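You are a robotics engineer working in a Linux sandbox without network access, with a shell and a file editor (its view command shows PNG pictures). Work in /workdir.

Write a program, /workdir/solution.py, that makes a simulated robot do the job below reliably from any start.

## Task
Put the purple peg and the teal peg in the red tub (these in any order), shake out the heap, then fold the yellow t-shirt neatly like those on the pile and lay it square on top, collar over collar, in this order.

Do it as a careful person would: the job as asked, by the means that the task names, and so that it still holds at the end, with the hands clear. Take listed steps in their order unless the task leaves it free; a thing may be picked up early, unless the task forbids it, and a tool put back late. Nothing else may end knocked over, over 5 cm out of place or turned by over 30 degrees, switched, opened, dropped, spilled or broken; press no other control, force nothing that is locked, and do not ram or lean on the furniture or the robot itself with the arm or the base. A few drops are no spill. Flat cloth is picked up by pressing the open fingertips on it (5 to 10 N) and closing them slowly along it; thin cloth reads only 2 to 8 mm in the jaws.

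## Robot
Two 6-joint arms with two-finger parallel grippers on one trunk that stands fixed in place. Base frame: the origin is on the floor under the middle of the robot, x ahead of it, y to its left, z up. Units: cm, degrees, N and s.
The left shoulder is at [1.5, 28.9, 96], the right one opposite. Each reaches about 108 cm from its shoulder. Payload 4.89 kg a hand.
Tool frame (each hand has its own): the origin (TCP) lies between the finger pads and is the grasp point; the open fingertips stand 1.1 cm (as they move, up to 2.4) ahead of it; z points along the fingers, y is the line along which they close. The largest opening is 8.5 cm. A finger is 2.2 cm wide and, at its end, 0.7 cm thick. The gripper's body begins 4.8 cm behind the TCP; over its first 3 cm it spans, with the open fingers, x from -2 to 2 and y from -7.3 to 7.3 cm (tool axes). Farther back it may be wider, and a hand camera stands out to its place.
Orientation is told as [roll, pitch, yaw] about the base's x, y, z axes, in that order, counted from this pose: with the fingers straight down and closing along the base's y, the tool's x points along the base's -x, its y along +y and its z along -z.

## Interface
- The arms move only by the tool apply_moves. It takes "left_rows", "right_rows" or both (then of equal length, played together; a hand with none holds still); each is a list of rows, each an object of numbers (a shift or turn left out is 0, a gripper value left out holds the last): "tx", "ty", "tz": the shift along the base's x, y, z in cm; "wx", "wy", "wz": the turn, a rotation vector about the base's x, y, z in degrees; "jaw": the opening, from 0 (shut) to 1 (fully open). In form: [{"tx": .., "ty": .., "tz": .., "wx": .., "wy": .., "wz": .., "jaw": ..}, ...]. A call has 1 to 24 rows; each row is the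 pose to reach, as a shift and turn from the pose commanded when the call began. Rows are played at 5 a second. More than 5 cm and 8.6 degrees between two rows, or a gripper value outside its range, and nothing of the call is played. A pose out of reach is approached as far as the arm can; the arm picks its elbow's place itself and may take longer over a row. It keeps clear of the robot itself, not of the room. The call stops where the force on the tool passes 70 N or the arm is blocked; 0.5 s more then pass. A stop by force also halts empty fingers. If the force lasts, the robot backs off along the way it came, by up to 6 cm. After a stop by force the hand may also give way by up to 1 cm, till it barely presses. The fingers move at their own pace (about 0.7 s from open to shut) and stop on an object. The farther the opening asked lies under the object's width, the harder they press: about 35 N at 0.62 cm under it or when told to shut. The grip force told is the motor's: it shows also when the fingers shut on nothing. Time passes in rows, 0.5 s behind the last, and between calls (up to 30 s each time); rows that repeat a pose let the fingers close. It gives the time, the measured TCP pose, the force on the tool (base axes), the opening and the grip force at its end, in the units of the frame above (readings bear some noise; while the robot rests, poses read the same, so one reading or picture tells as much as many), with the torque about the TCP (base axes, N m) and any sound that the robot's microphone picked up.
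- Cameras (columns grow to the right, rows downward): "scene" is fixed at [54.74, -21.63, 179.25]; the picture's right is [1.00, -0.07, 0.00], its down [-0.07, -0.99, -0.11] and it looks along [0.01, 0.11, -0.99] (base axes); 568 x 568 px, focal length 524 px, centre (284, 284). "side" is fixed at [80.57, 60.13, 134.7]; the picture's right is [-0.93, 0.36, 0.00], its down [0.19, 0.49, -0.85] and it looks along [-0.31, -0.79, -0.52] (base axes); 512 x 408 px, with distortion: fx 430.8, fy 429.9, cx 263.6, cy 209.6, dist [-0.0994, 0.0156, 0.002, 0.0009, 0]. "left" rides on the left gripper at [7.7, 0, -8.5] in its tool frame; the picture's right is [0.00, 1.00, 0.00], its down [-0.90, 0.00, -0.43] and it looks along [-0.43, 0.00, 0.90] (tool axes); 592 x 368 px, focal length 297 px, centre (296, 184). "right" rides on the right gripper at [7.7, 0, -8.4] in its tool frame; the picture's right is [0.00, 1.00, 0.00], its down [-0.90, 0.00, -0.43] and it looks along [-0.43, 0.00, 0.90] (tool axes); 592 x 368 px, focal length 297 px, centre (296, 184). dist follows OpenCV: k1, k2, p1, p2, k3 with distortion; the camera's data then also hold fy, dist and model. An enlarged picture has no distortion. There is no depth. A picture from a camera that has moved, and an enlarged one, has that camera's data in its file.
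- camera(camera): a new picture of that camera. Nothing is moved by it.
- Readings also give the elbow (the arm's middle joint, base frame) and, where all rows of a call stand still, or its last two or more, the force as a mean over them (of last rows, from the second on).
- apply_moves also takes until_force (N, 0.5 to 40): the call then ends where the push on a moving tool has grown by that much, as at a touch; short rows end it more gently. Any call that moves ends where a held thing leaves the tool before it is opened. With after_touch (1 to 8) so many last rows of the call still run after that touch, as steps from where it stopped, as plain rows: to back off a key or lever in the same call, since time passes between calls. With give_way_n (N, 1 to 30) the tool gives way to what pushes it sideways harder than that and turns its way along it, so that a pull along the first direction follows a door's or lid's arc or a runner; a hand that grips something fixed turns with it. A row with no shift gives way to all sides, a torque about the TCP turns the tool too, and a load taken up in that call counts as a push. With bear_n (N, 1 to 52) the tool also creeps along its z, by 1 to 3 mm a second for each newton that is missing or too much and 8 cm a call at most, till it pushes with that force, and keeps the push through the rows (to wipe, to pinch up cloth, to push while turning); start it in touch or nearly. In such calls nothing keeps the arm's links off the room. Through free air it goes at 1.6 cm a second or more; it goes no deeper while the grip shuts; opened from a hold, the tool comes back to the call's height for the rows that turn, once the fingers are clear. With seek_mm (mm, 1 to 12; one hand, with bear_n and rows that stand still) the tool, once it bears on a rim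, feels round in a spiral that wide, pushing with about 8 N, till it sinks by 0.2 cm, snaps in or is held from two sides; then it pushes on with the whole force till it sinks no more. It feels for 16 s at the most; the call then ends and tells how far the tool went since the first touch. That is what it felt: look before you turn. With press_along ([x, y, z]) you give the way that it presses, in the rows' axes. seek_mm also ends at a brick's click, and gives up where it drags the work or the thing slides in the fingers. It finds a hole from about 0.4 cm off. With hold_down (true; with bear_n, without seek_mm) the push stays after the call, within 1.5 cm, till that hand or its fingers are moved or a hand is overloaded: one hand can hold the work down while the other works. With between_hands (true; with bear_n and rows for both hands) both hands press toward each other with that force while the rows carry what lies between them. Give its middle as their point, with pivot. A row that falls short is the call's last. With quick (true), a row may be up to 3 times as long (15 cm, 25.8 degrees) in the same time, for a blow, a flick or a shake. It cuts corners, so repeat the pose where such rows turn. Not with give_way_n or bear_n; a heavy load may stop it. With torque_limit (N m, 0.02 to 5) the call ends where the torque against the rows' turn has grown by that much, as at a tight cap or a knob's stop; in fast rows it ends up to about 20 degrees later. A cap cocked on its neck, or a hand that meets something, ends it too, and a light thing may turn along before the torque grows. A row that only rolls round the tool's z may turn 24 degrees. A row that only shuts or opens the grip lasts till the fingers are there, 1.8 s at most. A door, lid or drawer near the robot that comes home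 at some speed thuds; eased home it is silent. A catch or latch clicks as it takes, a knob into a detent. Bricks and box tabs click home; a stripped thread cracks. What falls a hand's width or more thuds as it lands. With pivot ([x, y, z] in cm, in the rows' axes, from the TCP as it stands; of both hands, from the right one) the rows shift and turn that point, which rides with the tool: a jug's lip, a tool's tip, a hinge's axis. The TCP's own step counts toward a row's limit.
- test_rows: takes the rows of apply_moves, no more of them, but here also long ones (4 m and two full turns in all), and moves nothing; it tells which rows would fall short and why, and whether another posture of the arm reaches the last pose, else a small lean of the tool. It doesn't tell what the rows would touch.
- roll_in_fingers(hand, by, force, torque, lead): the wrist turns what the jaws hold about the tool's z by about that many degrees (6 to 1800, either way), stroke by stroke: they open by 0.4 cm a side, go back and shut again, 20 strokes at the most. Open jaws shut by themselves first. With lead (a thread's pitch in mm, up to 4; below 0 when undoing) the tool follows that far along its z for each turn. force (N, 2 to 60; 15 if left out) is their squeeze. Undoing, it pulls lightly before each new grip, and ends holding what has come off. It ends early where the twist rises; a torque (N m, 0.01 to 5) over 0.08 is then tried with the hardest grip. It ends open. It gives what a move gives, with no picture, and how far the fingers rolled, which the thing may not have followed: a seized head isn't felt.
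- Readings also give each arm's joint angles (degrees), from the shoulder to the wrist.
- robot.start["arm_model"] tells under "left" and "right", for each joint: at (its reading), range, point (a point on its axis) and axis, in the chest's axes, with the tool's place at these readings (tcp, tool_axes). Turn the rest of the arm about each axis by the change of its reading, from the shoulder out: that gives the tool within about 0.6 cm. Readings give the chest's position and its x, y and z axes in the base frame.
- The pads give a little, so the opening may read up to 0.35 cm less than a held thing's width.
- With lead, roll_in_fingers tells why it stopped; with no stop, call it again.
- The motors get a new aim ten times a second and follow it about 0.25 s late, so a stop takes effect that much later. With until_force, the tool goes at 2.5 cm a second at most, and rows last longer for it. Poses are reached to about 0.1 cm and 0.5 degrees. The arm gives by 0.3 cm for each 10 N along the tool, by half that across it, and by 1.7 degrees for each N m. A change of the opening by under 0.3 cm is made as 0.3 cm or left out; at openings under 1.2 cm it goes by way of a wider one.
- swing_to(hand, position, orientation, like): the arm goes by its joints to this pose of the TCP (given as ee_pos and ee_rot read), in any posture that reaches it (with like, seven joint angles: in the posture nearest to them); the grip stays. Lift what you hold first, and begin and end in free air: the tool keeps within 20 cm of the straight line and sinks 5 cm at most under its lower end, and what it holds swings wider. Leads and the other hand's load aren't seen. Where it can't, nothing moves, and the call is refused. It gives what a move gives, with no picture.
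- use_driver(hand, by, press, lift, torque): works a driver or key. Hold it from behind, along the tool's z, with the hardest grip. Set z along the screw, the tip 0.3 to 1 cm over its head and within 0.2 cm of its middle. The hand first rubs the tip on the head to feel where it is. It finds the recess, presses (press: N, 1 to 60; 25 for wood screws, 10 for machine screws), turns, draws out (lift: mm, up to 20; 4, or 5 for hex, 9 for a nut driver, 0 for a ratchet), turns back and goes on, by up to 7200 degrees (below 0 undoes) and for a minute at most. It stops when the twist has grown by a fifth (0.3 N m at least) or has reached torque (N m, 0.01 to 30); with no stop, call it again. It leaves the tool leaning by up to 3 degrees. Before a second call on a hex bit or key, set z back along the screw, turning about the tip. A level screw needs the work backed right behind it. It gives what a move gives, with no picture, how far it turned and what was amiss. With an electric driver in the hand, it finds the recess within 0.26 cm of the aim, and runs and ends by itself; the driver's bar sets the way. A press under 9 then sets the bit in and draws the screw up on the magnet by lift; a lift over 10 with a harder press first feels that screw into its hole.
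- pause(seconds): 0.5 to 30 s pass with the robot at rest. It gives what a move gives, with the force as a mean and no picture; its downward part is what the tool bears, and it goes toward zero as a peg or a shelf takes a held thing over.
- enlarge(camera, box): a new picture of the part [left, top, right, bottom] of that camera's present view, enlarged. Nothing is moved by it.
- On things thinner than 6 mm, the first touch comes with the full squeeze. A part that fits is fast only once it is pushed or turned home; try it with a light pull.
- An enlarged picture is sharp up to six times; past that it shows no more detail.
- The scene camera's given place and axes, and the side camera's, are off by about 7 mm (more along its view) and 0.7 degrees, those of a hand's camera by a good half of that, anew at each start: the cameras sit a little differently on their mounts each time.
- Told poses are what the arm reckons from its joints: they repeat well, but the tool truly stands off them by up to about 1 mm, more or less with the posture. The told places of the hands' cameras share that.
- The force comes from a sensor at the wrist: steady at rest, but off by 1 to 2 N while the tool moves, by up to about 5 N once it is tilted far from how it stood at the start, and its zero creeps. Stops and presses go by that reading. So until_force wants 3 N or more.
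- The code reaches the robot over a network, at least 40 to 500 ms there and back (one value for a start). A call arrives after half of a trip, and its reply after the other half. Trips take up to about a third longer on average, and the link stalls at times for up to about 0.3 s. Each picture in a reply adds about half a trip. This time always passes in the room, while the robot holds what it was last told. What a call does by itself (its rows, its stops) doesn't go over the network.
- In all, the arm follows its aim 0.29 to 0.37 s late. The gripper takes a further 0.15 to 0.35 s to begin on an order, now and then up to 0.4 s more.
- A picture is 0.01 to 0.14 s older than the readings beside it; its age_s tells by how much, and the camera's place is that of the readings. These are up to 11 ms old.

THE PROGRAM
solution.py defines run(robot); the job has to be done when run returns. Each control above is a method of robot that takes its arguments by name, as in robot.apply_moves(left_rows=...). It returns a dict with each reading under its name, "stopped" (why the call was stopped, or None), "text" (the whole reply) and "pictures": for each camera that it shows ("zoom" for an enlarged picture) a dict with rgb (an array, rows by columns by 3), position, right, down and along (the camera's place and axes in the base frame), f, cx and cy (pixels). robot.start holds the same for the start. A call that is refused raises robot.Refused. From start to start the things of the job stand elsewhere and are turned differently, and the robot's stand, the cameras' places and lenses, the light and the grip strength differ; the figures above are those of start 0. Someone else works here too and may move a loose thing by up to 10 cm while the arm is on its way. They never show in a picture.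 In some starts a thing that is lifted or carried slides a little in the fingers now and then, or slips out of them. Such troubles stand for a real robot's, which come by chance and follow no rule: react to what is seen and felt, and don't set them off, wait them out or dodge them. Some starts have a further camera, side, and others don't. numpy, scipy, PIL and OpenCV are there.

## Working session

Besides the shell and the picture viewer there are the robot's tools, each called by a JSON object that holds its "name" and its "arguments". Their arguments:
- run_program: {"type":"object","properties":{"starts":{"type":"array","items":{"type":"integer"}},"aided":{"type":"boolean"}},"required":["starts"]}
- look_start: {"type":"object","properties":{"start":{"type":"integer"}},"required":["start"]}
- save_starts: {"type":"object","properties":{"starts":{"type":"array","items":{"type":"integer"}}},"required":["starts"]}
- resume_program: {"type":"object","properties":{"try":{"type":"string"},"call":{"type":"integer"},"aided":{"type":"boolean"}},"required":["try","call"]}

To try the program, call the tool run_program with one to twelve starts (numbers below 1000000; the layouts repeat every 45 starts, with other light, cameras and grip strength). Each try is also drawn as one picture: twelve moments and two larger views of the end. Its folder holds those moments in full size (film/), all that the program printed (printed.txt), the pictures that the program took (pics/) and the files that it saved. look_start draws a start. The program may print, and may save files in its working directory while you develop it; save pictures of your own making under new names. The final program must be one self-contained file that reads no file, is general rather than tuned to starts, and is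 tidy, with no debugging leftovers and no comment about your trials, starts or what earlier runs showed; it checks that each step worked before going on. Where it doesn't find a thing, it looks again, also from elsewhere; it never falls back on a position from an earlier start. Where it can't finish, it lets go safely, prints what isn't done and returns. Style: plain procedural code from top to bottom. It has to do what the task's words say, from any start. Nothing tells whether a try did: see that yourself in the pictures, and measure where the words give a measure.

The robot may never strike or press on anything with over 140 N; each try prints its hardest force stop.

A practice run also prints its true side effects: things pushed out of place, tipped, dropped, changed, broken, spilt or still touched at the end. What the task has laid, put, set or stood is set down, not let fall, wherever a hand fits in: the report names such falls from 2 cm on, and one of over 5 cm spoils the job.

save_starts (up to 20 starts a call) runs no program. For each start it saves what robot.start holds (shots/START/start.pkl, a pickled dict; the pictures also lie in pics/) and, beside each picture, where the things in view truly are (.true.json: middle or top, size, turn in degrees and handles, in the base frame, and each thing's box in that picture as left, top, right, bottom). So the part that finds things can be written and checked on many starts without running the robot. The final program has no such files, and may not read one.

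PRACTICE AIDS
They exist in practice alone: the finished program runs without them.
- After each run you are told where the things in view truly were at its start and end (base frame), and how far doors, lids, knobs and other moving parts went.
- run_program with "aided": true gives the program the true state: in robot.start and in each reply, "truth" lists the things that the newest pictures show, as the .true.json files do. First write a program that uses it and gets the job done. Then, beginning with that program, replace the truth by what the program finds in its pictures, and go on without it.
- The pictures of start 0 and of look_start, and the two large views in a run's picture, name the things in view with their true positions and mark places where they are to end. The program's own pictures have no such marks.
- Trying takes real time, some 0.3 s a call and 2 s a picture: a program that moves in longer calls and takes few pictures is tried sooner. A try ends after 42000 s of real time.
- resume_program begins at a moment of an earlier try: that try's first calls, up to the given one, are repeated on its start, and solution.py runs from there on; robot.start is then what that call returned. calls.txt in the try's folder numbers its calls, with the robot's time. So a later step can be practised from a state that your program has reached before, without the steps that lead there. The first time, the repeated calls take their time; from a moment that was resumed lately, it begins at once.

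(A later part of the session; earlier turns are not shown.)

```bash
cd /workdir; cat src/p/5_cloth.py
```

```text
# ---------------------------------------------------------------- shaking out

def pinch(places, across, opening, turn=0.0, follow=(0, 0), height=0.0):
    """Pinches flat cloth at each hand's place, closing along a direction. The hands are to turn by
    turn afterwards, and they shift by follow as they shut."""
    square = wrap(angle_of(across) - 90, 180)
    yaws = [yaw + twist for yaw in (square, square - 180, square + 180) if abs(yaw) < 125 and abs(yaw + turn) < 140
            for twist in (0, -10, 10, -20, 20)]
    shut = choose({hand: pitched(place, yaws or [square], opening) for hand, place in places.items()})
    down = {}
    for hand in shut:
        shut[hand] = shifted(shut[hand], up=height)
        down[hand] = shut[hand].copy()
        down[hand][:3] += finger_shortening(opening) * tool_axes(shut[hand][None])[0, :, 2]
    travel({hand: shifted(down[hand], up=2.4) for hand in down})
    move(down, pace=0.9)
    move({hand: shifted(shut[hand], follow, opening=0.0) for hand in shut})
    check_grip(places)
    hand_shots("pinch", places)  #dev


def let_go():
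    """Lowers whatever the hands hold to the table, opens them and lifts them clear."""
    holding = [hand for hand in HANDS if holds(hand)]
    if holding:
        room = np.minimum(state["room"], 16) - 0.15 * np.linalg.norm(MAP - [70, -5], axis=-1)
        spot = MAP.reshape(-1, 2)[room.argmax()] - np.mean([state[hand][:2] for hand in holding], 0)
        if min(state[hand][2] for hand in holding) > state["table"] + 8:
            for hand in HANDS:
                if hand not in holding:
                    play(rows_through([{hand: shifted(state[hand], up=3)}, {hand: parked(hand)}]))
            play(rows_through(with_leans([{hand: shifted(state[hand], spot) for hand in holding}])))
        low = {hand: pose(state[hand][:2], 2.0, state[hand][3]) for hand in holding}
        low = {hand: shifted(low[hand], opening=state[hand][6]) for hand in holding}
        play(rows_through(with_leans([low]), 3.0))
        play(rows_through([{hand: shifted(state[hand], opening=4.0) for hand in holding}]))
    play(rows_through([raised({hand: state[hand] for hand in HANDS})]))


def find_site(footprint, reached, angles, wish):
    """The place and direction on the table at which a footprint has room and the hands reach their
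    points. All are given as (ahead, to the left); reached lists (hand, point, radius)."""
    origins = MAP[::4, ::4].reshape(-1, 2)
    origins = origins[np.linalg.norm(origins - wish, axis=1) < 30]
    best = (np.inf, None, None)
    for angle in angles:
        frame = np.array([heading(angle), left_of(heading(angle))])
        room = map_value(state["room"], origins[:, None] + footprint @ frame).min(1)
        cost = np.maximum(2.5 - room, 0) ** 2 + 0.04 * np.linalg.norm(origins - wish, axis=1) + abs(angle - angles[0]) / 10
        for hand, point, radius in reached:
            cost += np.maximum(np.linalg.norm(origins + point @ frame - ARM_FOOT[hand][:2], axis=1) - radius, 0) ** 2 / 30
        if cost.min() < best[0]:
            best = (cost.min(), origins[cost.argmin()], frame[0])
    note("site", best[0], best[1], angle_of(best[2]))  #dev
    return best[1:]


def covering(profile):
    """Points all over a symmetric shape, given as (ahead, half width) pairs."""
    stations, halves = np.transpose(profile)
    return np.array([(ahead, share * np.interp(ahead, stations, halves))
                     for ahead in np.linspace(stations[0], stations[-1], 15) for share in np.linspace(-1, 1, 9)])


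def pair(middle, axis, span, height, yaws, lean=0.0):
    """Poses for two hands that hold an edge square to the axis."""
    return {hand: pose(middle + SIDE[hand] * span / 2 * left_of(axis), height, yaws[hand], lean * axis) for hand in HANDS}


def hand_turn(places, axis):
    """By how much the line between the hands must turn to lie square to the axis."""
    return wrap(angle_of(left_of(axis)) - angle_of(places["left"][:2] - places["right"][:2]))


def hang_and_shake(middle, axis, drop, loose, widest):
    """Lifts the pinched shirt clear of the table, draws it taut between the hands and shakes it.
    Returns the hands' span and their yaws."""
    start = (state["left"][:2] + state["right"][:2]) / 2
    span = np.linalg.norm(state["left"][:2] - state["right"][:2])
    turn = hand_turn(state, axis)
    loose = max(loose, span - 1)
    wishes = []
    for share, rise in ((0, 0.25), (0.15, 0.55), (0.4, 0.8), (0.7, 1), (1, 1)):
        yaws = {hand: state[hand][3] + share * turn for hand in HANDS}
        wishes.append(pair(start + share * (middle - start), heading(angle_of(axis) - (1 - share) * turn),
                           span + share * (loose - span), rise * (drop + 3), yaws))
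    widest = max(widest, loose + 3)
    *goals, highest = with_leans(wishes[:-1] + [pair(middle, axis, widest, drop + 14, yaws)])
    taut = {hand: shifted(highest[hand], up=-11) for hand in HANDS}
    move(*goals, {hand: shifted(taut[hand], -SIDE[hand] * (widest - loose) / 2 * left_of(axis)) for hand in HANDS})
    check_grip(HANDS)
    play(rows_through([taut], 0.5), until_force=3)
    check_grip(HANDS)
    if SHAKES:
        rises = [11, 11, 0, 0] * SHAKES + [0, 0]
        if play({hand: np.array([shifted(state[hand], up=rise) for rise in rises]) for hand in HANDS}, quick=True):
            raise Mishap("the shake was cut short")
    check_grip(HANDS)
    fixed_shots("hang")  #dev
    return np.linalg.norm(state["left"][:2] - state["right"][:2]), yaws


def release(hands, away, opening=3.5):
    """Opens the jaws and draws them off the cloth."""
    move({hand: shifted(state[hand], opening=opening) for hand in hands})
    move(*with_leans([{hand: shifted(state[hand], share * away, up) for hand in hands} for share, up in ((1, 0.3), (1.3, 5))]),
         pace=2.5)


def shake_by_ends(shirt):
    """Takes the heap by its two ends, shakes it and lays it down sideways. Returns the direction of the free edge."""
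    points = cells(shirt)
    angle = max(range(-135, 45, 3), key=lambda each: np.ptp(points @ heading(each)))
    places = {}
    for hand in HANDS:
        end = farthest(points, -SIDE[hand] * heading(angle))
        places[hand] = points[np.linalg.norm(points - end, axis=1) < 5].mean(0)
    start = SLEEVE_DROP - 3
    origin, axis = find_site(covering([(3, 9), (10, 14), (start - 1, 14)]),
                             [("right", (start, -21), 98), ("right", (0, -20), 96), ("left", (0, 20), 76)],
                             [90, 86, 82, 94], points.mean(0) - [2, 19])
    note("ends", places)  #dev
    pinch(places, left_of(heading(angle)), HEAP_OPENING, hand_turn(places, axis), height=0.2)
    span, yaws = hang_and_shake(origin + start * axis, axis, SLEEVE_DROP, 35, 44)
    move(*with_leans([pair(origin + ahead * axis, axis, span - slack, height, yaws)
                      for ahead, height, slack in ((start - 5, SLEEVE_DROP - 8, 0.5), (10, 10.5, 1), (0, 2.0, 2))]), pace=3.5)
    release(HANDS, -0.5 * axis, 5.0)
    return axis


def hem_corners(points, outward):
    """The two corners of the edge that lies outward: the one to the left of that direction first."""
    return [farthest(points, heading(angle_of(outward) + turn)) for turn in (38, -38)]


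def shake_by_hem(shirt, outward, face_up):
    """Takes the shirt by the corners of its hem, shakes it and swings it out face down, with the hem
    toward the robot. Returns the direction of the collar."""
    corners = hem_corners(cells(shirt), outward)
    along = unit(corners[0] - corners[1])
    outward = -left_of(along)
    places = dict(zip(HANDS if face_up else HANDS[::-1],
                      (corners[0] - 1.5 * along - EDGE_INSET * outward, corners[1] + 1.5 * along - EDGE_INSET * outward)))
    origin, axis = find_site(covering([(-2, 16.5), (19, 15.5), (28, 22), (40, 10)]),
                             [(hand, (ahead, aside * SIDE[hand]), 92) for hand in HANDS
                              for ahead, aside in ((SWING_REACH, 14), (29, 22))],
                             [0, -4, 4, -8, 8, -12, 12, -16, 16], cells(shirt).mean(0) - [20, -7])
    note("hem", corners, face_up)  #dev
    pinch(places, outward, EDGE_OPENING, hand_turn(places, axis), -HEM_FOLLOW * EDGE_OPENING / 2 * outward)
    span, yaws = hang_and_shake(origin + (SWING_REACH - 26) * axis, axis, HEM_DROP, 24, 32)

    far, landed = with_leans([pair(origin + SWING_REACH * axis, axis, span, HEM_DROP + 5.5, yaws, 15),
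                              pair(origin, axis, span - 1, 1.3, yaws, 20)])
    ready = {hand: shifted(far[hand], -26 * axis, -3) for hand in HANDS}
    if distinct([ready]):
        move(ready)
    rows = {}
    for hand in HANDS:
        throw = [shifted(far[hand], back * axis, up) for back, up in ((-18, -2), (-8, -1), (0, 0), (-1, -7), (-4, -14))]
        rows[hand] = np.vstack([throw, np.linspace(throw[-1], landed[hand], 10)[1:]])
    note("swing", far, landed, [arm_balls(hand, rows[hand])[1] for hand in HANDS])  #dev
    if play(rows, quick=True):
        raise Mishap("the swing was cut short")
    check_grip(HANDS)
    release(HANDS, -1.5 * axis)
    return axis


def measure_shirt(shirt, axis):
    """The frame of a spread shirt whose collar lies along about this axis: the middle of its hem, its
    axis, the body's width and length, and how far each sleeve reaches out."""
    points = cells(shirt)
    low = np.percentile(points @ axis, 1)
    edges = [edge_line(points, side * left_of(axis), (low + 3) * axis, (low + 19) * axis) for side in (1, -1)]
    left = unit(edges[0][1] - edges[1][1])
    axis = -left_of(left)
    middle = (edges[0][0] + edges[1][0]) / 2
    width = (edges[0][0] - edges[1][0]) @ left
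    hem = -np.median(outline(points - middle, -axis, np.linspace(-0.4, 0.4, 9) * width))
    origin = middle + hem * axis
    top = outline(points - origin, axis, np.arange(-14, 15, 2))
    return {"origin": origin, "axis": axis, "width": width, "top": top, "length": np.sort(top)[-4],
            "sleeves": [((points - origin) @ (side * left)).max() for side in (1, -1)],
            "area": len(points) * CELL ** 2}


def lies_well(frame):
    return frame["width"] > 0.7 * frame["length"] and frame["length"] > 38 and frame["area"] > 1230


def spread_shirt():
    """Shakes the shirt out until it lies flat and face down. Returns its cells and its frame."""
    shirt = find_shirt(look(state["shirt"]), 0.5, 0.85)[0]
    snap("heap", shirt)  #dev
    outward = shake_by_ends(shirt)
    shirt, views = find_shirt(look(state["shirt"] - 6 * outward), 0.5)
    snap("lay1", shirt)  #dev
    note("print", *[print_area(shirt, views, (colour,)) for colour in ("red", "teal", "blue", "white")])  #dev
    face_up = print_area(shirt, views, ("teal", "white")) > 1.5 * print_area(shirt, views, ("red",)) + 3
    for relay in range(1 + RELAYS):
        axis = shake_by_hem(shirt, outward, face_up)
        shirt, views = find_shirt(look((state["left"][:2] + state["right"][:2]) / 2 + 22 * axis), 0.5)
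        frame = measure_shirt(shirt, axis)
        note("frame", frame); snap("lay2", shirt)  #dev
        if print_area(shirt, views, ("red", "teal", "white")) > 15:
            raise GiveUp("the shirt lies face up")
        if lies_well(frame):
            break
        outward, face_up = -frame["axis"], False
    return shirt, frame


# ---------------------------------------------------------------- folding

def fold_over(grips, line, outward, rests):
    """Pinches an edge at each hand's grip and carries it in an arch across a line, to rest at a height."""
    pinch({hand: grip - EDGE_INSET * outward for hand, grip in grips.items()}, outward, EDGE_OPENING,
          follow=-FOLD_FOLLOW * EDGE_OPENING / 2 * outward)
    wishes = []
    for angle in (35, 70, 105, 145, 180):
        wish = {}
        for hand, grip in grips.items():
            radius = max((grip - line) @ outward - EDGE_INSET - EDGE_OPENING / 2, 1.5)
            share = angle / 180
            beyond = (state[hand][:2] - line) @ outward
            aside = radius * heading(angle)[0] + (beyond - radius) * max(1 - 2 * share, 0) + FOLD_SLACK * share
            wish[hand] = pose(state[hand][:2] + (aside - beyond) * outward,
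                              FOLD_ARCH * radius * heading(angle)[1] + rests[hand] * min(1.6 * share + 0.3, 1),
                              state[hand][3], FOLD_LEAN * share * outward)
        wishes.append(wish)
    move(*with_leans(wishes), pace=3.0)
    check_grip(grips)
    hand_shots("fold", grips)  #dev
    release(grips, -3.0 * outward, 3.0)


def fold_side(shirt, frame, far_hand, line, outward, layers):
    """Folds the sleeve and the side of the body on the far hand's side in across a line."""
    points = cells(shirt)
    axis = frame["axis"]
    ahead = (points - frame["origin"]) @ axis
    corner = farthest(points[(ahead > 1.6) & (ahead < 2.8)], outward)
    sleeve = farthest(points[ahead > frame["length"] / 2], unit(outward + np.tan(np.radians(SLEEVE_GRIP)) * axis)) - 0.5 * axis
    near_hand = HANDS[1 - HANDS.index(far_hand)]
    note("side", far_hand, corner, sleeve, line, outward)  #dev
    fold_over({near_hand: corner, far_hand: sleeve}, line, outward, {near_hand: 1.6, far_hand: 1.3 + 0.5 * layers})


def fold_shirt(shirt, frame):
    """Folds both sides in and the hem up. Returns the middle of the last fold and the direction of the collar."""
    pile = state["pile"]
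    axis, left = frame["axis"], left_of(frame["axis"])
    middle = frame["origin"] + frame["length"] / 2 * axis
    fold_side(shirt, frame, "left", frame["origin"] + pile["width"] / 2 * left, left, 1)

    shirt = find_shirt(look(middle), 0.6)[0]
    edge, left = edge_line(cells(shirt), left, frame["origin"] + 3 * axis, frame["origin"] + (frame["length"] - 5) * axis)
    note("first edge", (edge - frame["origin"]) @ left_of(axis), angle_of(left)); snap("side1", shirt)  #dev
    fold_side(shirt, frame, "right", edge - pile["width"] * left, -left, 2)

    shirt = find_shirt(look(middle), 0.8)[0]
    strip = measure_shirt(shirt, axis)
    note("strip", strip); snap("strip", shirt)  #dev
    axis, left = strip["axis"], left_of(strip["axis"])
    grips = {}
    for hand in HANDS:
        aside = SIDE[hand] * (strip["width"] / 2 - 2.8)
        grips[hand] = strip["origin"] + aside * left - outline(cells(shirt) - strip["origin"], -axis, [-aside])[0] * axis
    line = strip["origin"] + (strip["length"] - pile["length"] + HALF_SHIFT) * axis
    fold_over(grips, line, -axis, {hand: 2.8 for hand in HANDS})

    shirt = find_shirt(look(middle + 10 * axis, 50), 1.2)[0]
    folded = rectangle(cells(shirt))
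    note("bundle", folded); snap("bundle", shirt)  #dev
    edge, outward = edge_line(cells(shirt), -axis, folded["middle"] + 7 * left, folded["middle"] - 7 * left)
    return edge, -outward


# ---------------------------------------------------------------- stacking

def scoop_pose(edge, axis, yaw, ahead, opening, lean, floor=0.0):
    """The pose whose lower fingertip touches the floor this far past an edge."""
    across, down = np.sin(np.radians(lean)), np.cos(np.radians(lean))
    short, half = finger_shortening(opening), opening / 2 + 0.7
    return pose(edge + (ahead + short * across + half * down) * axis, floor + half * across - short * down,
                yaw, lean * axis, opening)


def lift_folded(edge, axis):
    """Slides a finger under the last fold, grips it and lifts the shirt until it hangs."""
    yaw = angle_of(axis) + 90
    before = scoop_pose(edge, axis, yaw, -2.0, SCOOP_OPENING, SCOOP_LEAN, 0.05)
    travel({"left": parked("left"), "right": shifted(before, up=2.5)})
    move({"right": before}, pace=0.9)
    if SCOOP_PUSH > -2:
        move({"right": shifted(before, (SCOOP_PUSH + 2) * axis)}, pace=1.0)
    openings = np.linspace(SCOOP_OPENING, 1.5, 7)
    closing = np.array([scoop_pose(edge, axis, yaw, SCOOP_PUSH + (SCOOP_OPENING - each) * SCOOP_DRIFT, each, SCOOP_LEAN, 0.05)
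                        for each in openings])
    closing[:, 6] = np.append(openings[1:], 0)
    play({"right": closing})
    move({"right": shifted(state["right"], opening=0.0)})
    check_grip(["right"])
    hand_shots("scoop", ["right"])  #dev
    tips = state["right"][:2]
    move(*with_leans([{"right": pose(tips + ahead * axis, height, yaw, lean * axis)}
                      for ahead, height, lean in ((1, 8, SCOOP_LEAN), (5, 18, SCOOP_LEAN / 2), (8, state["pile"]["height"] + 26, 0))]),
         pace=3.0)
    check_grip(["right"])
    hand_shots("lifted", ["right"]); fixed_shots("lifted")  #dev


def over_pile(ahead, height, yaw):
    """The pose this far past the pile's near edge and over its top, or as far as the arm reaches."""
    pile = state["pile"]
    poses = np.array([pose(pile["middle"] + (ahead - short - pile["length"] / 2) * pile["axis"], pile["height"] + height,
                           yaw, lean * pile["axis"]) for short in range(16) for lean in range(int(STACK_LEAN), 81, 5)])
    cost = (ahead - (poses[:, :2] - pile["middle"]) @ pile["axis"]) * 0.5 + np.hypot(poses[:, 4], poses[:, 5]) / 20
    return choose({"right": (poses, cost)})


def lay_on_pile():
    """Turns the hanging shirt round so that its front will be on top, and lays it on the pile."""
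    pile = state["pile"]
    yaw = angle_of(pile["axis"]) - 90
    grip = 2.5
    free = pile["length"] - grip
    goals = [over_pile(grip + ahead * free, 0.9 + height * free, yaw)
             for ahead, height in ((0.85, 1.25), (0.85, 0.92), (0.6, 0.72), (0.33, 0.48), (0.12, 0.22), (0, 0))]
    note("stack goals", [((goal["right"][:2] - pile["middle"]) @ pile["axis"] + pile["length"] / 2).round(1) for goal in goals])  #dev
    halfway = (state["right"] + goals[0]["right"]) / 2
    halfway[3:6] = yaw, 0, 0
    move(*with_leans([{"right": halfway}]), goals[0], pace=3.0)
    check_grip(["right"])
    hand_shots("over", ["right"]); fixed_shots("over")  #dev
    move(*goals[1:], pace=2.0)
    hand_shots("down", ["right"]); fixed_shots("down")  #dev
    move({"right": shifted(state["right"], up=0.5, opening=3.0)})
    move({"right": shifted(state["right"], -6 * pile["axis"])}, {"right": shifted(state["right"], -8 * pile["axis"], 8)}, pace=2.0)


def stack_shirt(edge, axis):
    lift_folded(edge, axis)
    lay_on_pile()
    pictures = pile_pictures(state["pile"]["middle"])
    laid = stacked_rectangle(pictures, "yellow")
    laid["axis"] = collar_end(pictures, laid)
    note("laid", laid["middle"], angle_of(laid["axis"]), laid["length"], laid["width"], laid["height"]); snap("laid")  #dev


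def find_pile(pictures):
    for picture in pictures:
        found = patches(coloured(from_above(picture, 3), "blue") & (distance_from(state["top"]) < 3), 60)
        if found:
            return {"middle": cells(found[0]).mean(0)}
    return None


def run(robot):
    state.clear()
    state.update(robot=robot, reply=robot.start, obstacles=[])
    variant()  #dev
    state.update({hand: measured_pose(hand, 0) for hand in HANDS})
    left_to_do = ["put the pegs in the tub", "shake out the heap", "fold the t-shirt", "lay it on the pile"]
    try:
        pictures = survey()
        snap("survey")  #dev
        put_pegs_in_tub(pictures)
        left_to_do.pop(0)
        state["pile"] = search(find_pile, pictures, "pile")
        measure_pile()
        find_shirt(pictures, 2.0)
        map_table(pictures + look(state["shirt"] - [8, 0]))
        shirt, frame = spread_shirt()
        left_to_do.pop(0)
        edge, axis = fold_shirt(shirt, frame)
        left_to_do.pop(0)
        stack_shirt(edge, axis)
        left_to_do.pop(0)
    except (Mishap, GiveUp, robot.Refused) as trouble:
        note("TROUBLE", trouble); fixed_shots("trouble")  #dev
        let_go()
        print("Not done: %s (%s)." % (", ".join(left_to_do), trouble))
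```

```bash
cd /workdir; cat src/dev.py build.sh src/v8.py view.py; ls runs | head -80
```

```text
# ---- development hooks
import os, time, pickle, sys
_LOG = open('log.txt', 'a'); _D = {'pics': [], 'n': 0, 't0': time.time(), 'truth': None}
np.set_printoptions(precision=1, suppress=True, linewidth=250)
def _fmt(x):
    if isinstance(x, dict): return '{' + ' '.join('%s:%s' % (k, _fmt(v)) for k, v in x.items() if k != 'cells') + '}'
    if isinstance(x, (list, tuple)): return '[' + ' '.join(_fmt(v) for v in x) + ']'
    if isinstance(x, (float, np.floating)): return '%.4g' % x
    if isinstance(x, np.ndarray) and x.shape == (2,) and abs(np.linalg.norm(x) - 1) < 1e-3: return '<%.1f>' % angle_of(x)
    return str(x)
def note(*a): _LOG.write(' '.join(_fmt(x) for x in a) + '\n'); _LOG.flush()
def _caller():
    f = sys._getframe(2); names = []
    while f and len(names) < 2:
        if f.f_code.co_name not in ('play', 'move', 'choose', 'with_leans', '<listcomp>', '<dictcomp>'): names.append(f.f_code.co_name)
        f = f.f_back
    return '<'.join(names)
def brief(r, n, options):
    extra = [l for l in r['text'].split('\n') if l and not l.startswith(('clock', 'left_', 'right_', 'chest')) and 'joints allow' not in l]
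    note('  .', _caller(), 'n%d' % n, options or '', 'clk', r['clock'], 'real %.0f' % (time.time() - _D['t0']),
         *['| %s F%s w%.2f' % (measured_pose(h, state[h][3])[:6], np.array(r[h + '_contact_force']), r[h + '_width']) for h in HANDS], r['stopped'] or '', extra or '')
def tight(options, balls, strains, best):
    o = overlap(*[balls[h][best[h]][None] for h in HANDS])[0]; s = [strains[h][best[h]] for h in HANDS]
    if o > 0.3 or max(s) > 0.3: note('  TIGHT', _caller(), 'overlap', o, 'strain', s, *[options[h][0][best[h]] for h in HANDS])
class _Spy:
    def __init__(s, robot): s.r = robot; s.Refused = robot.Refused
    def __getattr__(s, k): return getattr(s.r, k)
    def camera(s, camera):
        r = s.r.camera(camera=camera)
        if r.get('truth'): _D['truth'] = {**(_D['truth'] or {}), **{t['name']: t for t in r['truth']}}
        return r
def keep(cam, picture): _D['pics'] = _D['pics'][-3:] + [(cam, dict(picture), state['reply'].get(cam + '_width'))]
def snap(tag, mask=None, n=2):
    _D['n'] += 1; t = (_D['truth'] or {}).get('yellow t-shirt')
    if t and tag not in ('peg', 'tub', 'pegs', 'pile'): note('TRUTH', tag, {k: v for k, v in t.items() if k not in ('name', 'box', 'corners')})
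    pickle.dump({'pics': _D['pics'][-n:], 'truth': _D['truth'], 'mask': None if mask is None else np.packbits(mask), 'table': state['table'],
                 'hands': {h: state[h] for h in HANDS}, 'pile': {k: v for k, v in state.get('pile', {}).items() if k != 'cells'}}, open('%02d_%s.pkl' % (_D['n'], tag), 'wb'))
def _shots(tag, cams):
    _D['truth'] = {k: v for k, v in (_D['truth'] or {}).items() if k != 'yellow t-shirt'}
    for c in cams: keep(c, state['robot'].camera(camera=c)['pictures'][c])
    snap(tag, n=len(cams))
def hand_shots(tag, hands):
    if tag in SHOTS: _shots(tag + 'H', list(hands))
def fixed_shots(tag):
    if tag in SHOTS: _shots(tag + 'F', [c for c in ('side', 'scene') if c in state['robot'].start['pictures']][:2])
SHOTS = ('hang', 'pinch', 'fold', 'scoop', 'lifted', 'over', 'down', 'trouble')
def start_number(): return int(os.getcwd().split('start')[-1].split('_')[0])
def variant():
    state['robot'] = _Spy(state['robot'])
    v = VARIANTS.get(start_number(), {}); globals().update(v); note('variant', v)
_find_site = find_site
def find_site(footprint, reached, angles, wish):
    o, a = _find_site(footprint, reached, angles, wish); _D['n'] += 1
    im = np.dstack([np.clip(state['room'] * 20 + 128, 0, 255).astype('u1')] * 3); im[state['room'] < 0, 2] = 0
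    for h, d in state['obstacles']: im[abs(d) < 0.3] = (255, 0, 255)
    for p in o + np.array(footprint) @ np.array([a, left_of(a)]): cv2.circle(im, tuple(int(v) for v in ((p - MAP_CORNER) / CELL)[::-1]), 2, (0, 0, 255), -1)
    cv2.imwrite('%02d_site.png' % _D['n'], np.rot90(im)); return o, a
#!/bin/bash
# build.sh dev [variants.py] | final
cd /workdir
if [ "$1" = final ]; then cat src/p/*.py | grep -v '#dev$' > solution.py
else (cat src/p/*.py src/dev.py; if [ -n "$2" ]; then cat "$2"; else echo 'VARIANTS = {}'; fi) > solution.py; fi
python3 -c "import ast;ast.parse(open('/workdir/solution.py').read())"; wc -l solution.py
_S = [dict(SCOOP_LEAN=10., SCOOP_PUSH=-1., SCOOP_OPENING=6., SCOOP_DRIFT=.3, HALF_SHIFT=1.5), dict(SCOOP_LEAN=30., SCOOP_PUSH=1.5, SCOOP_OPENING=6., SCOOP_DRIFT=.15),
      dict(SCOOP_LEAN=45., SCOOP_PUSH=2.5, SCOOP_OPENING=5.5, SCOOP_DRIFT=0.), dict(SCOOP_LEAN=60., SCOOP_PUSH=3., SCOOP_OPENING=5., SCOOP_DRIFT=0.)]
VARIANTS = {}
for _i, _n in enumerate([7, 14, 0, 16, 9, 4, 17, 19, 10, 3, 1, 8]):
    VARIANTS[_n] = dict(_S[_i % 4], FOLD_FOLLOW=(0., .5, 1.)[_i % 3], HEM_FOLLOW=(0., .6)[_i // 2 % 2], SLEEVE_GRIP=(25., 60.)[_i // 3 % 2],
                        FOLD_LEAN=(20., 5.)[_i // 6], STACK_LEAN=(45., 60., 60.)[_i % 3])
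"""view.py cols px/cm half tag[,tag] run start[,start] [cam index]: top views of the snapshots"""
import pickle,sys,glob,cv2,numpy as np
from ortho import ortho,sheet
def top(f,s,half,k=-1,c=None,z=None):
    d=pickle.load(open(f,'rb')); t=(d['truth'] or {}).get('yellow t-shirt'); tag=f.split('_')[-1][:-4]
    m=None if d['mask'] is None else np.unpackbits(d['mask']).reshape(480,600)
    if tag in('laid','pile'): c=d['pile']['middle']; z=79.5 if tag=='laid' else 78
    if c is None: c=np.argwhere(m).mean(0)/4+[20,-85] if m is not None else t['centre'][:2]
    c=np.round(c); x0,y1=c[0]-half,c[1]+half
    im=ortho(d['pics'][k][1],x0,c[0]+half,c[1]-half,y1,s,z or 74.6).copy(); px=lambda q:(int((q[0]-x0)*s),int((y1-q[1])*s))
    for x in range(int(np.ceil(x0/10)*10),int(c[0]+half),10):
        cv2.putText(im,str(x),(int((x-x0)*s)-8,10),0,.33,(0,0,255))
        for y in range(int(np.floor(y1/10)*10),int(c[1]-half),-10):
            cv2.circle(im,px((x,y)),1,(0,0,255),-1); cv2.putText(im,str(y),(0,int((y1-y)*s)+4),0,.33,(0,0,255))
    if t:
        for q in list(t['own_corners'])+[t['neck']]: cv2.circle(im,px(q),2,(255,0,255),1)
    cv2.putText(im,f.split('start')[-1][:-4],(3,im.shape[0]-5),0,.42,(200,0,200))
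    return im
def files(tags,run,starts): return [f for n in starts.split(',') for f in sorted(glob.glob(f'/workdir/runs/{run}_start{n}/*.pkl')) if f.split('_')[-1][:-4] in tags.split(',')]
if __name__=='__main__':
    cols,s,half,tags,run,starts=sys.argv[1:7]; k=int(sys.argv[7]) if len(sys.argv)>7 else -1
    if half=='raw':
        ims=[]
        for f in files(tags,run,starts):
            ps=pickle.load(open(f,'rb'))['pics']
            for c,p,_ in (ps if len(sys.argv)<8 else [ps[k]]):
                im=cv2.resize(p['rgb'],None,fx=float(s),fy=float(s),interpolation=cv2.INTER_AREA); cv2.putText(im,f.split('start')[-1][:-4]+' '+c,(3,12),0,.42,(255,0,255)); ims.append(im)
        sheet(ims,int(cols))
    else: sheet([top(f,float(s),float(half),k) for f in files(tags,run,starts)],int(cols))
002_start0
003_start0
004_start0
004_start14
004_start17
004_start4
004_start7
004_start9
005_start0
005_start10
005_start14
005_start17
005_start3
005_start4
005_start7
005_start9
006_start0
006_start1
007_start0
007_start1
008_start0
008_start1
008_start10
008_start14
008_start16
008_start17
008_start19
008_start3
008_start4
008_start7
008_start8
008_start9
```

```bash
cd /workdir; for n in 14 0 4 3 16; do echo == $n; awk '/^strip/{f=1} f' runs/008_start$n/log.txt | cut -c1-330 | head -14; done
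```

```text
== 14
strip {origin:[52.5 -4.6] axis:<3.6> width:16.83 top:[-1000.  -1000.  -1000.     41.6    42.4    42.3    41.9    41.8    42.2    42.8    42.9    41.3 -1000.  -1000.  -1000. ] length:42.3 sleeves:[8.621 8.952] area:709.5}
TRUTH strip {centre:[75.6 -3 74.9] top_z:78.1 own_corners:[[53.4 -8.2 76] [53.9 -1 75.8] [85 1.7 76] [83.4 -4.6 76.7]] lies_open:0.5 neck:[95.2 -2.2 74.2]}
  . travel<pinch n11  clk 206.2 real 3874 | [ 52.7   0.6  76.9 -86.1   0.4 -12.3] F[-3.1 -0.6 14.3] w4.37 | [ 53.3 -10.2  76.2  93.4   0.   -0.1] F[ 0.5  0.1 -0.2] w4.21  
  . pinch<fold_over n3  clk 208.4 real 3932 | [ 52.7   0.7  75.2 -86.1  -0.5 -12.7] F[-5.6  1.8 30.4] w4.84 | [ 53.4 -10.2  74.1  93.4   0.7  -0.1] F[ 0.9 -0.6  8.7] w4.29  
  . pinch<fold_over n1  clk 210.2 real 3995 | [ 53.8   0.8  74.5 -86.    0.4 -12.1] F[-0.9  1.1  8.7] w0.00 | [ 54.5 -10.1  74.4  93.7   0.4  -0.1] F[ 1.7 -1.2  8. ] w0.39  
TROUBLE the cloth is not in the fingers
TRUTH troubleF {centre:[75.4 -3 74.8] top_z:78.1 own_corners:[[54.8 -8 76.4] [53.9 -1.1 75.3] [84.8 1.6 76] [83.2 -4.7 76.7]] lies_open:0.5 neck:[95.1 -2.2 74.2]}
  . let_go<run n1  clk 212.3 real 4066 | [ 53.8   0.8  74.5 -85.9   0.7 -12.2] F[-1.5  1.1  9.5] w0.00 | [ 54.4 -10.2  76.   93.7   0.1  -0.1] F[ 0.3  0.  -0.6] w0.39  
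  . let_go<run n1  clk 214.1 real 4127 | [ 53.8   0.8  74.5 -85.9   0.7 -12.2] F[-1.5  1.1  9.2] w0.00 | [ 54.4 -10.2  76.   93.7   0.1  -0.1] F[ 0.2 -0.1 -0.7] w4.00  
  . let_go<run n4  clk 215.8 real 4159 | [ 53.8   0.9  89.  -85.8   0.6 -12.2] F[-0.5 -0.7 -0.7] w0.00 | [ 54.4 -10.2  89.   93.7   0.1  -0.1] F[ 0.3  0.1 -0.2] w4.00  
== 0
strip {origin:[56.2 -8. ] axis:<1.8> width:17.16 top:[-1000.  -1000.  -1000.     41.3    41.9    42.2    42.     41.6    41.6    42.7    42.5    41.8 -1000.  -1000.  -1000. ] length:42 sleeves:[8.757 8.648] area:716.1}
TRUTH strip {centre:[78.8 -7 74.8] top_z:77.5 own_corners:[[56.3 -11.9 75] [57.1 -4.7 76] [87.5 -2.6 75.4] [87.7 -8.8 75.9]] lies_open:0.5 neck:[98.4 -6.5 74.2]}
  . travel<pinch n11  clk 151.4 real 2852 | [ 56.6  -2.5  76.4 -88.    0.  -12. ] F[0.2 0.1 0.7] w4.24 | [ 56.9 -13.8  76.1  91.5  -0.1  -0.3] F[-0.1  0.   0. ] w4.16  
  . pinch<fold_over n3  clk 152.8 real 2890 | [ 56.8  -2.5  76.1 -87.8  -1.4 -12.5] F[ 0.9  0.4 45.4] w4.44 | [ 56.9 -13.8  74.2  91.4   0.5  -0.3] F[ 0.1 -0.8  7.9] w4.20  
TROUBLE a hand fell short of its goal
TRUTH troubleF {centre:[78.8 -7 74.8] top_z:77.5 own_corners:[[56.4 -11.8 75.2] [57.1 -4.7 76] [87.5 -2.6 75.4] [87.7 -8.8 75.9]] lies_open:0.5 neck:[98.4 -6.5 74.2]}
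  . let_go<run n4  clk 154.4 real 2938 | [ 56.6  -2.5  86.9 -88.    0.1 -12. ] F[-0.2 -0.5  0.6] w4.24 | [ 56.8 -13.8  88.6  91.4   0.   -0.3] F[-0.2  0.1 -0.3] w4.16  
== 4
strip {origin:[ 51.7 -11.2] axis:<-1.8> width:17.23 top:[-1000.  -1000.  -1000.     40.8    41.7    42.9    43.4    42.5    42.2    42.7    43.1    41.5 -1000.  -1000.  -1000. ] length:42.66 sleeves:[8.832 9.011] area:731.1}
TRUTH strip {centre:[75.2 -12.1 74.9] top_z:77.6 own_corners:[[53.5 -14 75.7] [53.2 -8.6 75.1] [86.5 -12.5 75.1] [84.5 -17.8 75.8]] lies_open:0.52 neck:[95.2 -10.8 74.4]}
  . travel<pinch n11  clk 169.1 real 3065 | [ 52.1  -5.4  76.7 -91.8   0.    0.2] F[-1.9  1.8 13. ] w4.32 | [ 52.3 -17.1  76.2  88.1   0.    0.1] F[ 0.2 -0.7  0.1] w4.24  
  . pinch<fold_over n3  clk 171.1 real 3139 | [ 52.   -5.5  74.8 -91.9  -0.8  -0.1] F[-4.6  2.2 25.5] w4.83 | [ 52.5 -17.1  74.2  88.    0.7   0.1] F[ 0.  -0.7  9.3] w4.32  
  . pinch<fold_over n1  clk 172.9 real 3246 | [ 54.2  -5.7  74.9 -91.8  -0.1  -0.2] F[-1.  -1.7 20.1] w2.40 | [ 54.5 -17.1  74.5  88.1   0.2  -0. ] F[-1.4 -1.3 10. ] w0.24  
TRUTH pinchH {centre:[75.3 -12.1 74.8] top_z:77.6 own_corners:[[54.5 -14.7 76.6] [53.6 -8.6 75.1] [86.5 -12.5 75.1] [84.5 -17.8 75.7]] lies_open:0.51 neck:[95.2 -10.8 74.4]}
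  . fold_over<fold_shirt n21  clk 178.3 real 3470 | [ 92.7  -6.6  76.8 -91.6  15.2 -14.3] F[0.  0.  0.4] w0.00 | [ 91.7 -18.4  76.8  88.2  -4.7   5.9] F[-0.8  0.   0.3] w0.24  
TROUBLE the cloth is not in the fingers
TRUTH troubleF {centre:[81.7 -13.6 75.6] top_z:80.2 own_corners:[[91.8 -16 78.4] [70.4 -20.7 76.3] [86.6 -12.5 75] [84.7 -17.8 75.1]] lies_open:0.29 neck:[95.2 -10.8 74.4]}
  . let_go<run n1  clk 179.5 real 3531 | [ 92.7  -6.6  76.9 -91.6  15.2 -14.3] F[0.2 0.3 0.4] w0.00 | [ 91.8 -18.4  76.   88.2   0.3   0.3] F[ 0.  -0.5  0.4] w0.24  
  . let_go<run n1  clk 181.1 real 3609 | [ 92.7  -6.7  76.9 -91.6  15.2 -14.3] F[-0.2  0.1  0.5] w0.00 | [ 91.7 -18.3  76.   88.2   0.3   0.3] F[-0.4 -0.4  0.1] w4.03  
  . let_go<run n3  clk 182.6 real 3662 | [ 92.7  -6.6  89.1 -91.9  15.2 -19.4] F[ 0.   0.3 -0.2] w0.00 | [ 91.7 -18.3  89.1  88.2   0.3   0.3] F[-0.5 -0.1  0.3] w4.03  
== 3
strip {origin:[ 58.2 -11. ] axis:<-2.7> width:18.02 top:[-1000.  -1000.     35.     40.4    41.1    41.5    41.2    41.     41.2    41.9    42.3    39.  -1000.  -1000.  -1000. ] length:41.2 sleeves:[9.244 11.22] area:747.3}
TRUTH strip {centre:[81 -12 74.8] top_z:77.2 own_corners:[[57.9 -15.7 75.9] [59.7 -7.9 76.1] [93.1 -5.5 75.8] [89.6 -22.7 75.1]] lies_open:0.53 neck:[100.7 -11.7 74.2]}
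  . travel<pinch n11  clk 184.6 real 3499 | [ 58.9  -4.9  76.7 -92.6  -0.5  -0.3] F[-1.3 -0.6 13.1] w4.41 | [ 58.6 -17.3  76.1  87.3  -0.2   0.2] F[-0.1 -0.2  0.7] w4.22  
  . pinch<fold_over n3  clk 186 real 3564 | [ 58.9  -5.   74.3 -92.6   0.3  -0.3] F[-0.7  0.7 11.6] w5.02 | [ 58.7 -17.4  74.2  87.3   0.4   0.3] F[ 1.7 -0.1 10.3] w4.37  
  . pinch<fold_over n1  clk 187.6 real 3647 | [ 59.   -5.   74.4 -92.9   0.7  -0.5] F[ 3.2 -0.2  8.6] w4.03 | [ 58.8 -17.3  74.5  87.2   0.4   0.5] F[ 2.1 -0.1 11.9] w0.34  
TRUTH pinchH {centre:[80.2 -12.2 74.8] top_z:77.3 own_corners:[[58.8 -15.9 75.5] [59.6 -8.3 76.2] [92.3 -5.8 75.8] [88.6 -22.9 75.2]] lies_open:0.52 neck:[99.9 -12.2 74.2]}
  . fold_over<fold_shirt n19  clk 193.2 real 3846 | [ 96.   -6.6  76.7 -92.8  19.8 -20.1] F[0.2 0.8 0.3] w0.00 | [ 95.  -19.   76.8  87.4   5.    0.3] F[-0.5  0.   0.1] w0.30  
TROUBLE the cloth is not in the fingers
TRUTH troubleF {centre:[87.1 -13.6 75.4] top_z:79.2 own_corners:[[94.9 -17.7 77.8] [82.3 -20.4 78.4] [92.4 -5.8 75.8] [89.3 -23.4 75.4]] lies_open:0.29 neck:[99.9 -12.1 74.2]}
  . let_go<run n1  clk 195.1 real 3913 | [ 95.9  -6.6  76.8 -92.9  19.8 -20.2] F[-0.4  0.   0.9] w0.00 | [ 95.  -19.1  76.   87.4   5.    0.3] F[ 0.  -0.8  1.5] w0.30  
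  . let_go<run n1  clk 196.7 real 3971 | [ 96.   -6.6  76.8 -92.9  19.8 -20.2] F[-0.3  0.   0.7] w0.00 | [ 94.9 -19.1  75.9  87.4   5.    0.3] F[ 0.4 -0.1  0. ] w3.99  
  . let_go<run n3  clk 198.2 real 4009 | [ 96.   -6.6  89.  -92.6  19.9 -24.9] F[-0.4  0.4  0.6] w0.00 | [ 95.  -19.1  88.8  87.3  10.    0.1] F[ 0.3  0.  -0.3] w4.03  
== 16
strip {origin:[ 56.9 -10.3] axis:<-3.6> width:16.33 top:[-1000.     31.8    34.     35.9    41.7    41.7    41.     40.7    40.8    41.6    42.     41.2 -1000.  -1000.  -1000. ] length:41.62 sleeves:[8.719 12.15] area:703.9}
TRUTH strip {centre:[78.9 -12.3 74.9] top_z:77.4 own_corners:[[59.5 -13.6 75.8] [59.2 -6.9 76.9] [92.2 -6.4 76.3] [86.9 -23.5 74.7]] lies_open:0.49 neck:[98.3 -12.9 74.3]}
  . travel<pinch n11  clk 159.3 real 3008 | [ 57.9  -4.8  76.6 -93.3  -0.2   0.2] F[-0.1  4.3 12.5] w4.40 | [ 57.  -15.7  76.1  86.6  -0.4   0.1] F[0.2 0.2 0.5] w4.24  
  . pinch<fold_over n3  clk 161.2 real 3086 | [ 57.8  -5.   74.3 -93.2  -0.1  -0.2] F[-2.6  0.2 17.7] w4.72 | [ 57.3 -15.7  74.2  86.5   0.4   0.2] F[ 1.6 -1.7 10.5] w4.36  
  . pinch<fold_over n1  clk 163.3 real 3231 | [ 58.   -5.   74.5 -93.3   0.4  -0.3] F[0.5 0.3 4.3] w2.80 | [ 57.3 -15.7  74.5  86.7   0.4   0.4] F[0.3 0.5 3.2] w0.24 stopped in row 1 (left hand): the held thing left the tool; the commanded pose is now the measured one [stopped in row 1 (left hand): the held thing left the tool; 
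TROUBLE stopped in row 1 (left hand): the held thing left the tool; the commanded pose is now the measured one
TRUTH troubleF {centre:[77.9 -12.3 74.9] top_z:77.6 own_corners:[[57.6 -13.6 75.1] [59.2 -6.6 76.6] [91.5 -6.7 76.3] [85.7 -23.6 74.7]] lies_open:0.49 neck:[97.4 -13.4 74.2]}
  . let_go<run n1  clk 164.4 real 3299 | [ 58.   -5.   74.5 -93.3   0.4  -0.3] F[0.6 0.  4. ] w2.80 | [ 57.3 -15.7  75.8  86.7  -0.1  -0.1] F[ 0.5  0.4 -0.5] w0.24  
  . let_go<run n1  clk 165.9 real 3360 | [ 58.   -5.   74.5 -93.3   0.4  -0.3] F[0.6 0.2 3.9] w2.80 | [ 57.3 -15.7  75.8  86.7  -0.1  -0.1] F[ 0.4  0.3 -0.3] w4.04  
  . let_go<run n4  clk 167.4 real 3400 | [ 58.   -5.   88.9 -93.2   0.2  -0.2] F[ 0.4  0.6 -0.8] w2.80 | [ 57.3 -15.7  88.9  86.7  -0.1  -0.1] F[ 0.4 -0.3 -0.5] w4.04  
```

```bash
cd /workdir; python3 view.py 4 5 28 lay2 008 7,14,0,16,9,4,17,19,3,1,8; cp pics/m.png pics/m1.png;  python3 view.py 4 5 28 strip 008 7,14,0,16,9,4,17,19,3,1,8; ls runs/008_start7; cat runs/008_start7/calls.txt | tail -40
```

```text
01_survey.pkl
02_peg.pkl
03_tub.pkl
04_peg.pkl
05_tub.pkl
06_pegs.pkl
07_pile.pkl
08_heap.pkl
09_site.png
10_pinchH.pkl
11_hangF.pkl
12_lay1.pkl
13_site.png
14_pinchH.pkl
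15_hangF.pkl
16_lay2.pkl
17_pinchH.pkl
18_foldH.pkl
19_side1.pkl
20_pinchH.pkl
21_foldH.pkl
22_strip.pkl
23_pinchH.pkl
24_foldH.pkl
25_bundle.pkl
26_scoopH.pkl
27_liftedH.pkl
28_liftedF.pkl
29_overH.pkl
30_overF.pkl
31_downH.pkl
32_downF.pkl
33_laid.pkl
calls.txt
film
film.png
log.txt
pics
printed.txt
solution.py
108 168.7 s camera
109 168.9 s camera
110 172.0 s apply_moves
111 173.3 s apply_moves
112 174.9 s apply_moves
113 175.0 s camera
114 175.3 s camera
115 181.6 s apply_moves
116 181.8 s camera
117 182.0 s camera
118 183.4 s apply_moves
119 185.1 s apply_moves
120 188.7 s apply_moves
121 188.9 s camera
122 189.1 s camera
123 193.2 s apply_moves
124 195.4 s apply_moves
125 196.3 s apply_moves
126 198.7 s apply_moves
127 199.6 s apply_moves
128 199.8 s camera
129 202.8 s apply_moves
130 202.9 s camera
131 203.1 s camera
132 203.3 s camera
133 209.0 s apply_moves
134 210.8 s apply_moves
135 210.9 s camera
136 211.2 s camera
137 211.4 s camera
138 216.0 s apply_moves
139 216.2 s camera
140 216.4 s camera
141 216.6 s camera
142 218.3 s apply_moves
143 221.6 s apply_moves
144 224.7 s apply_moves
145 224.8 s camera
146 228.6 s apply_moves
147 228.8 s camera
```

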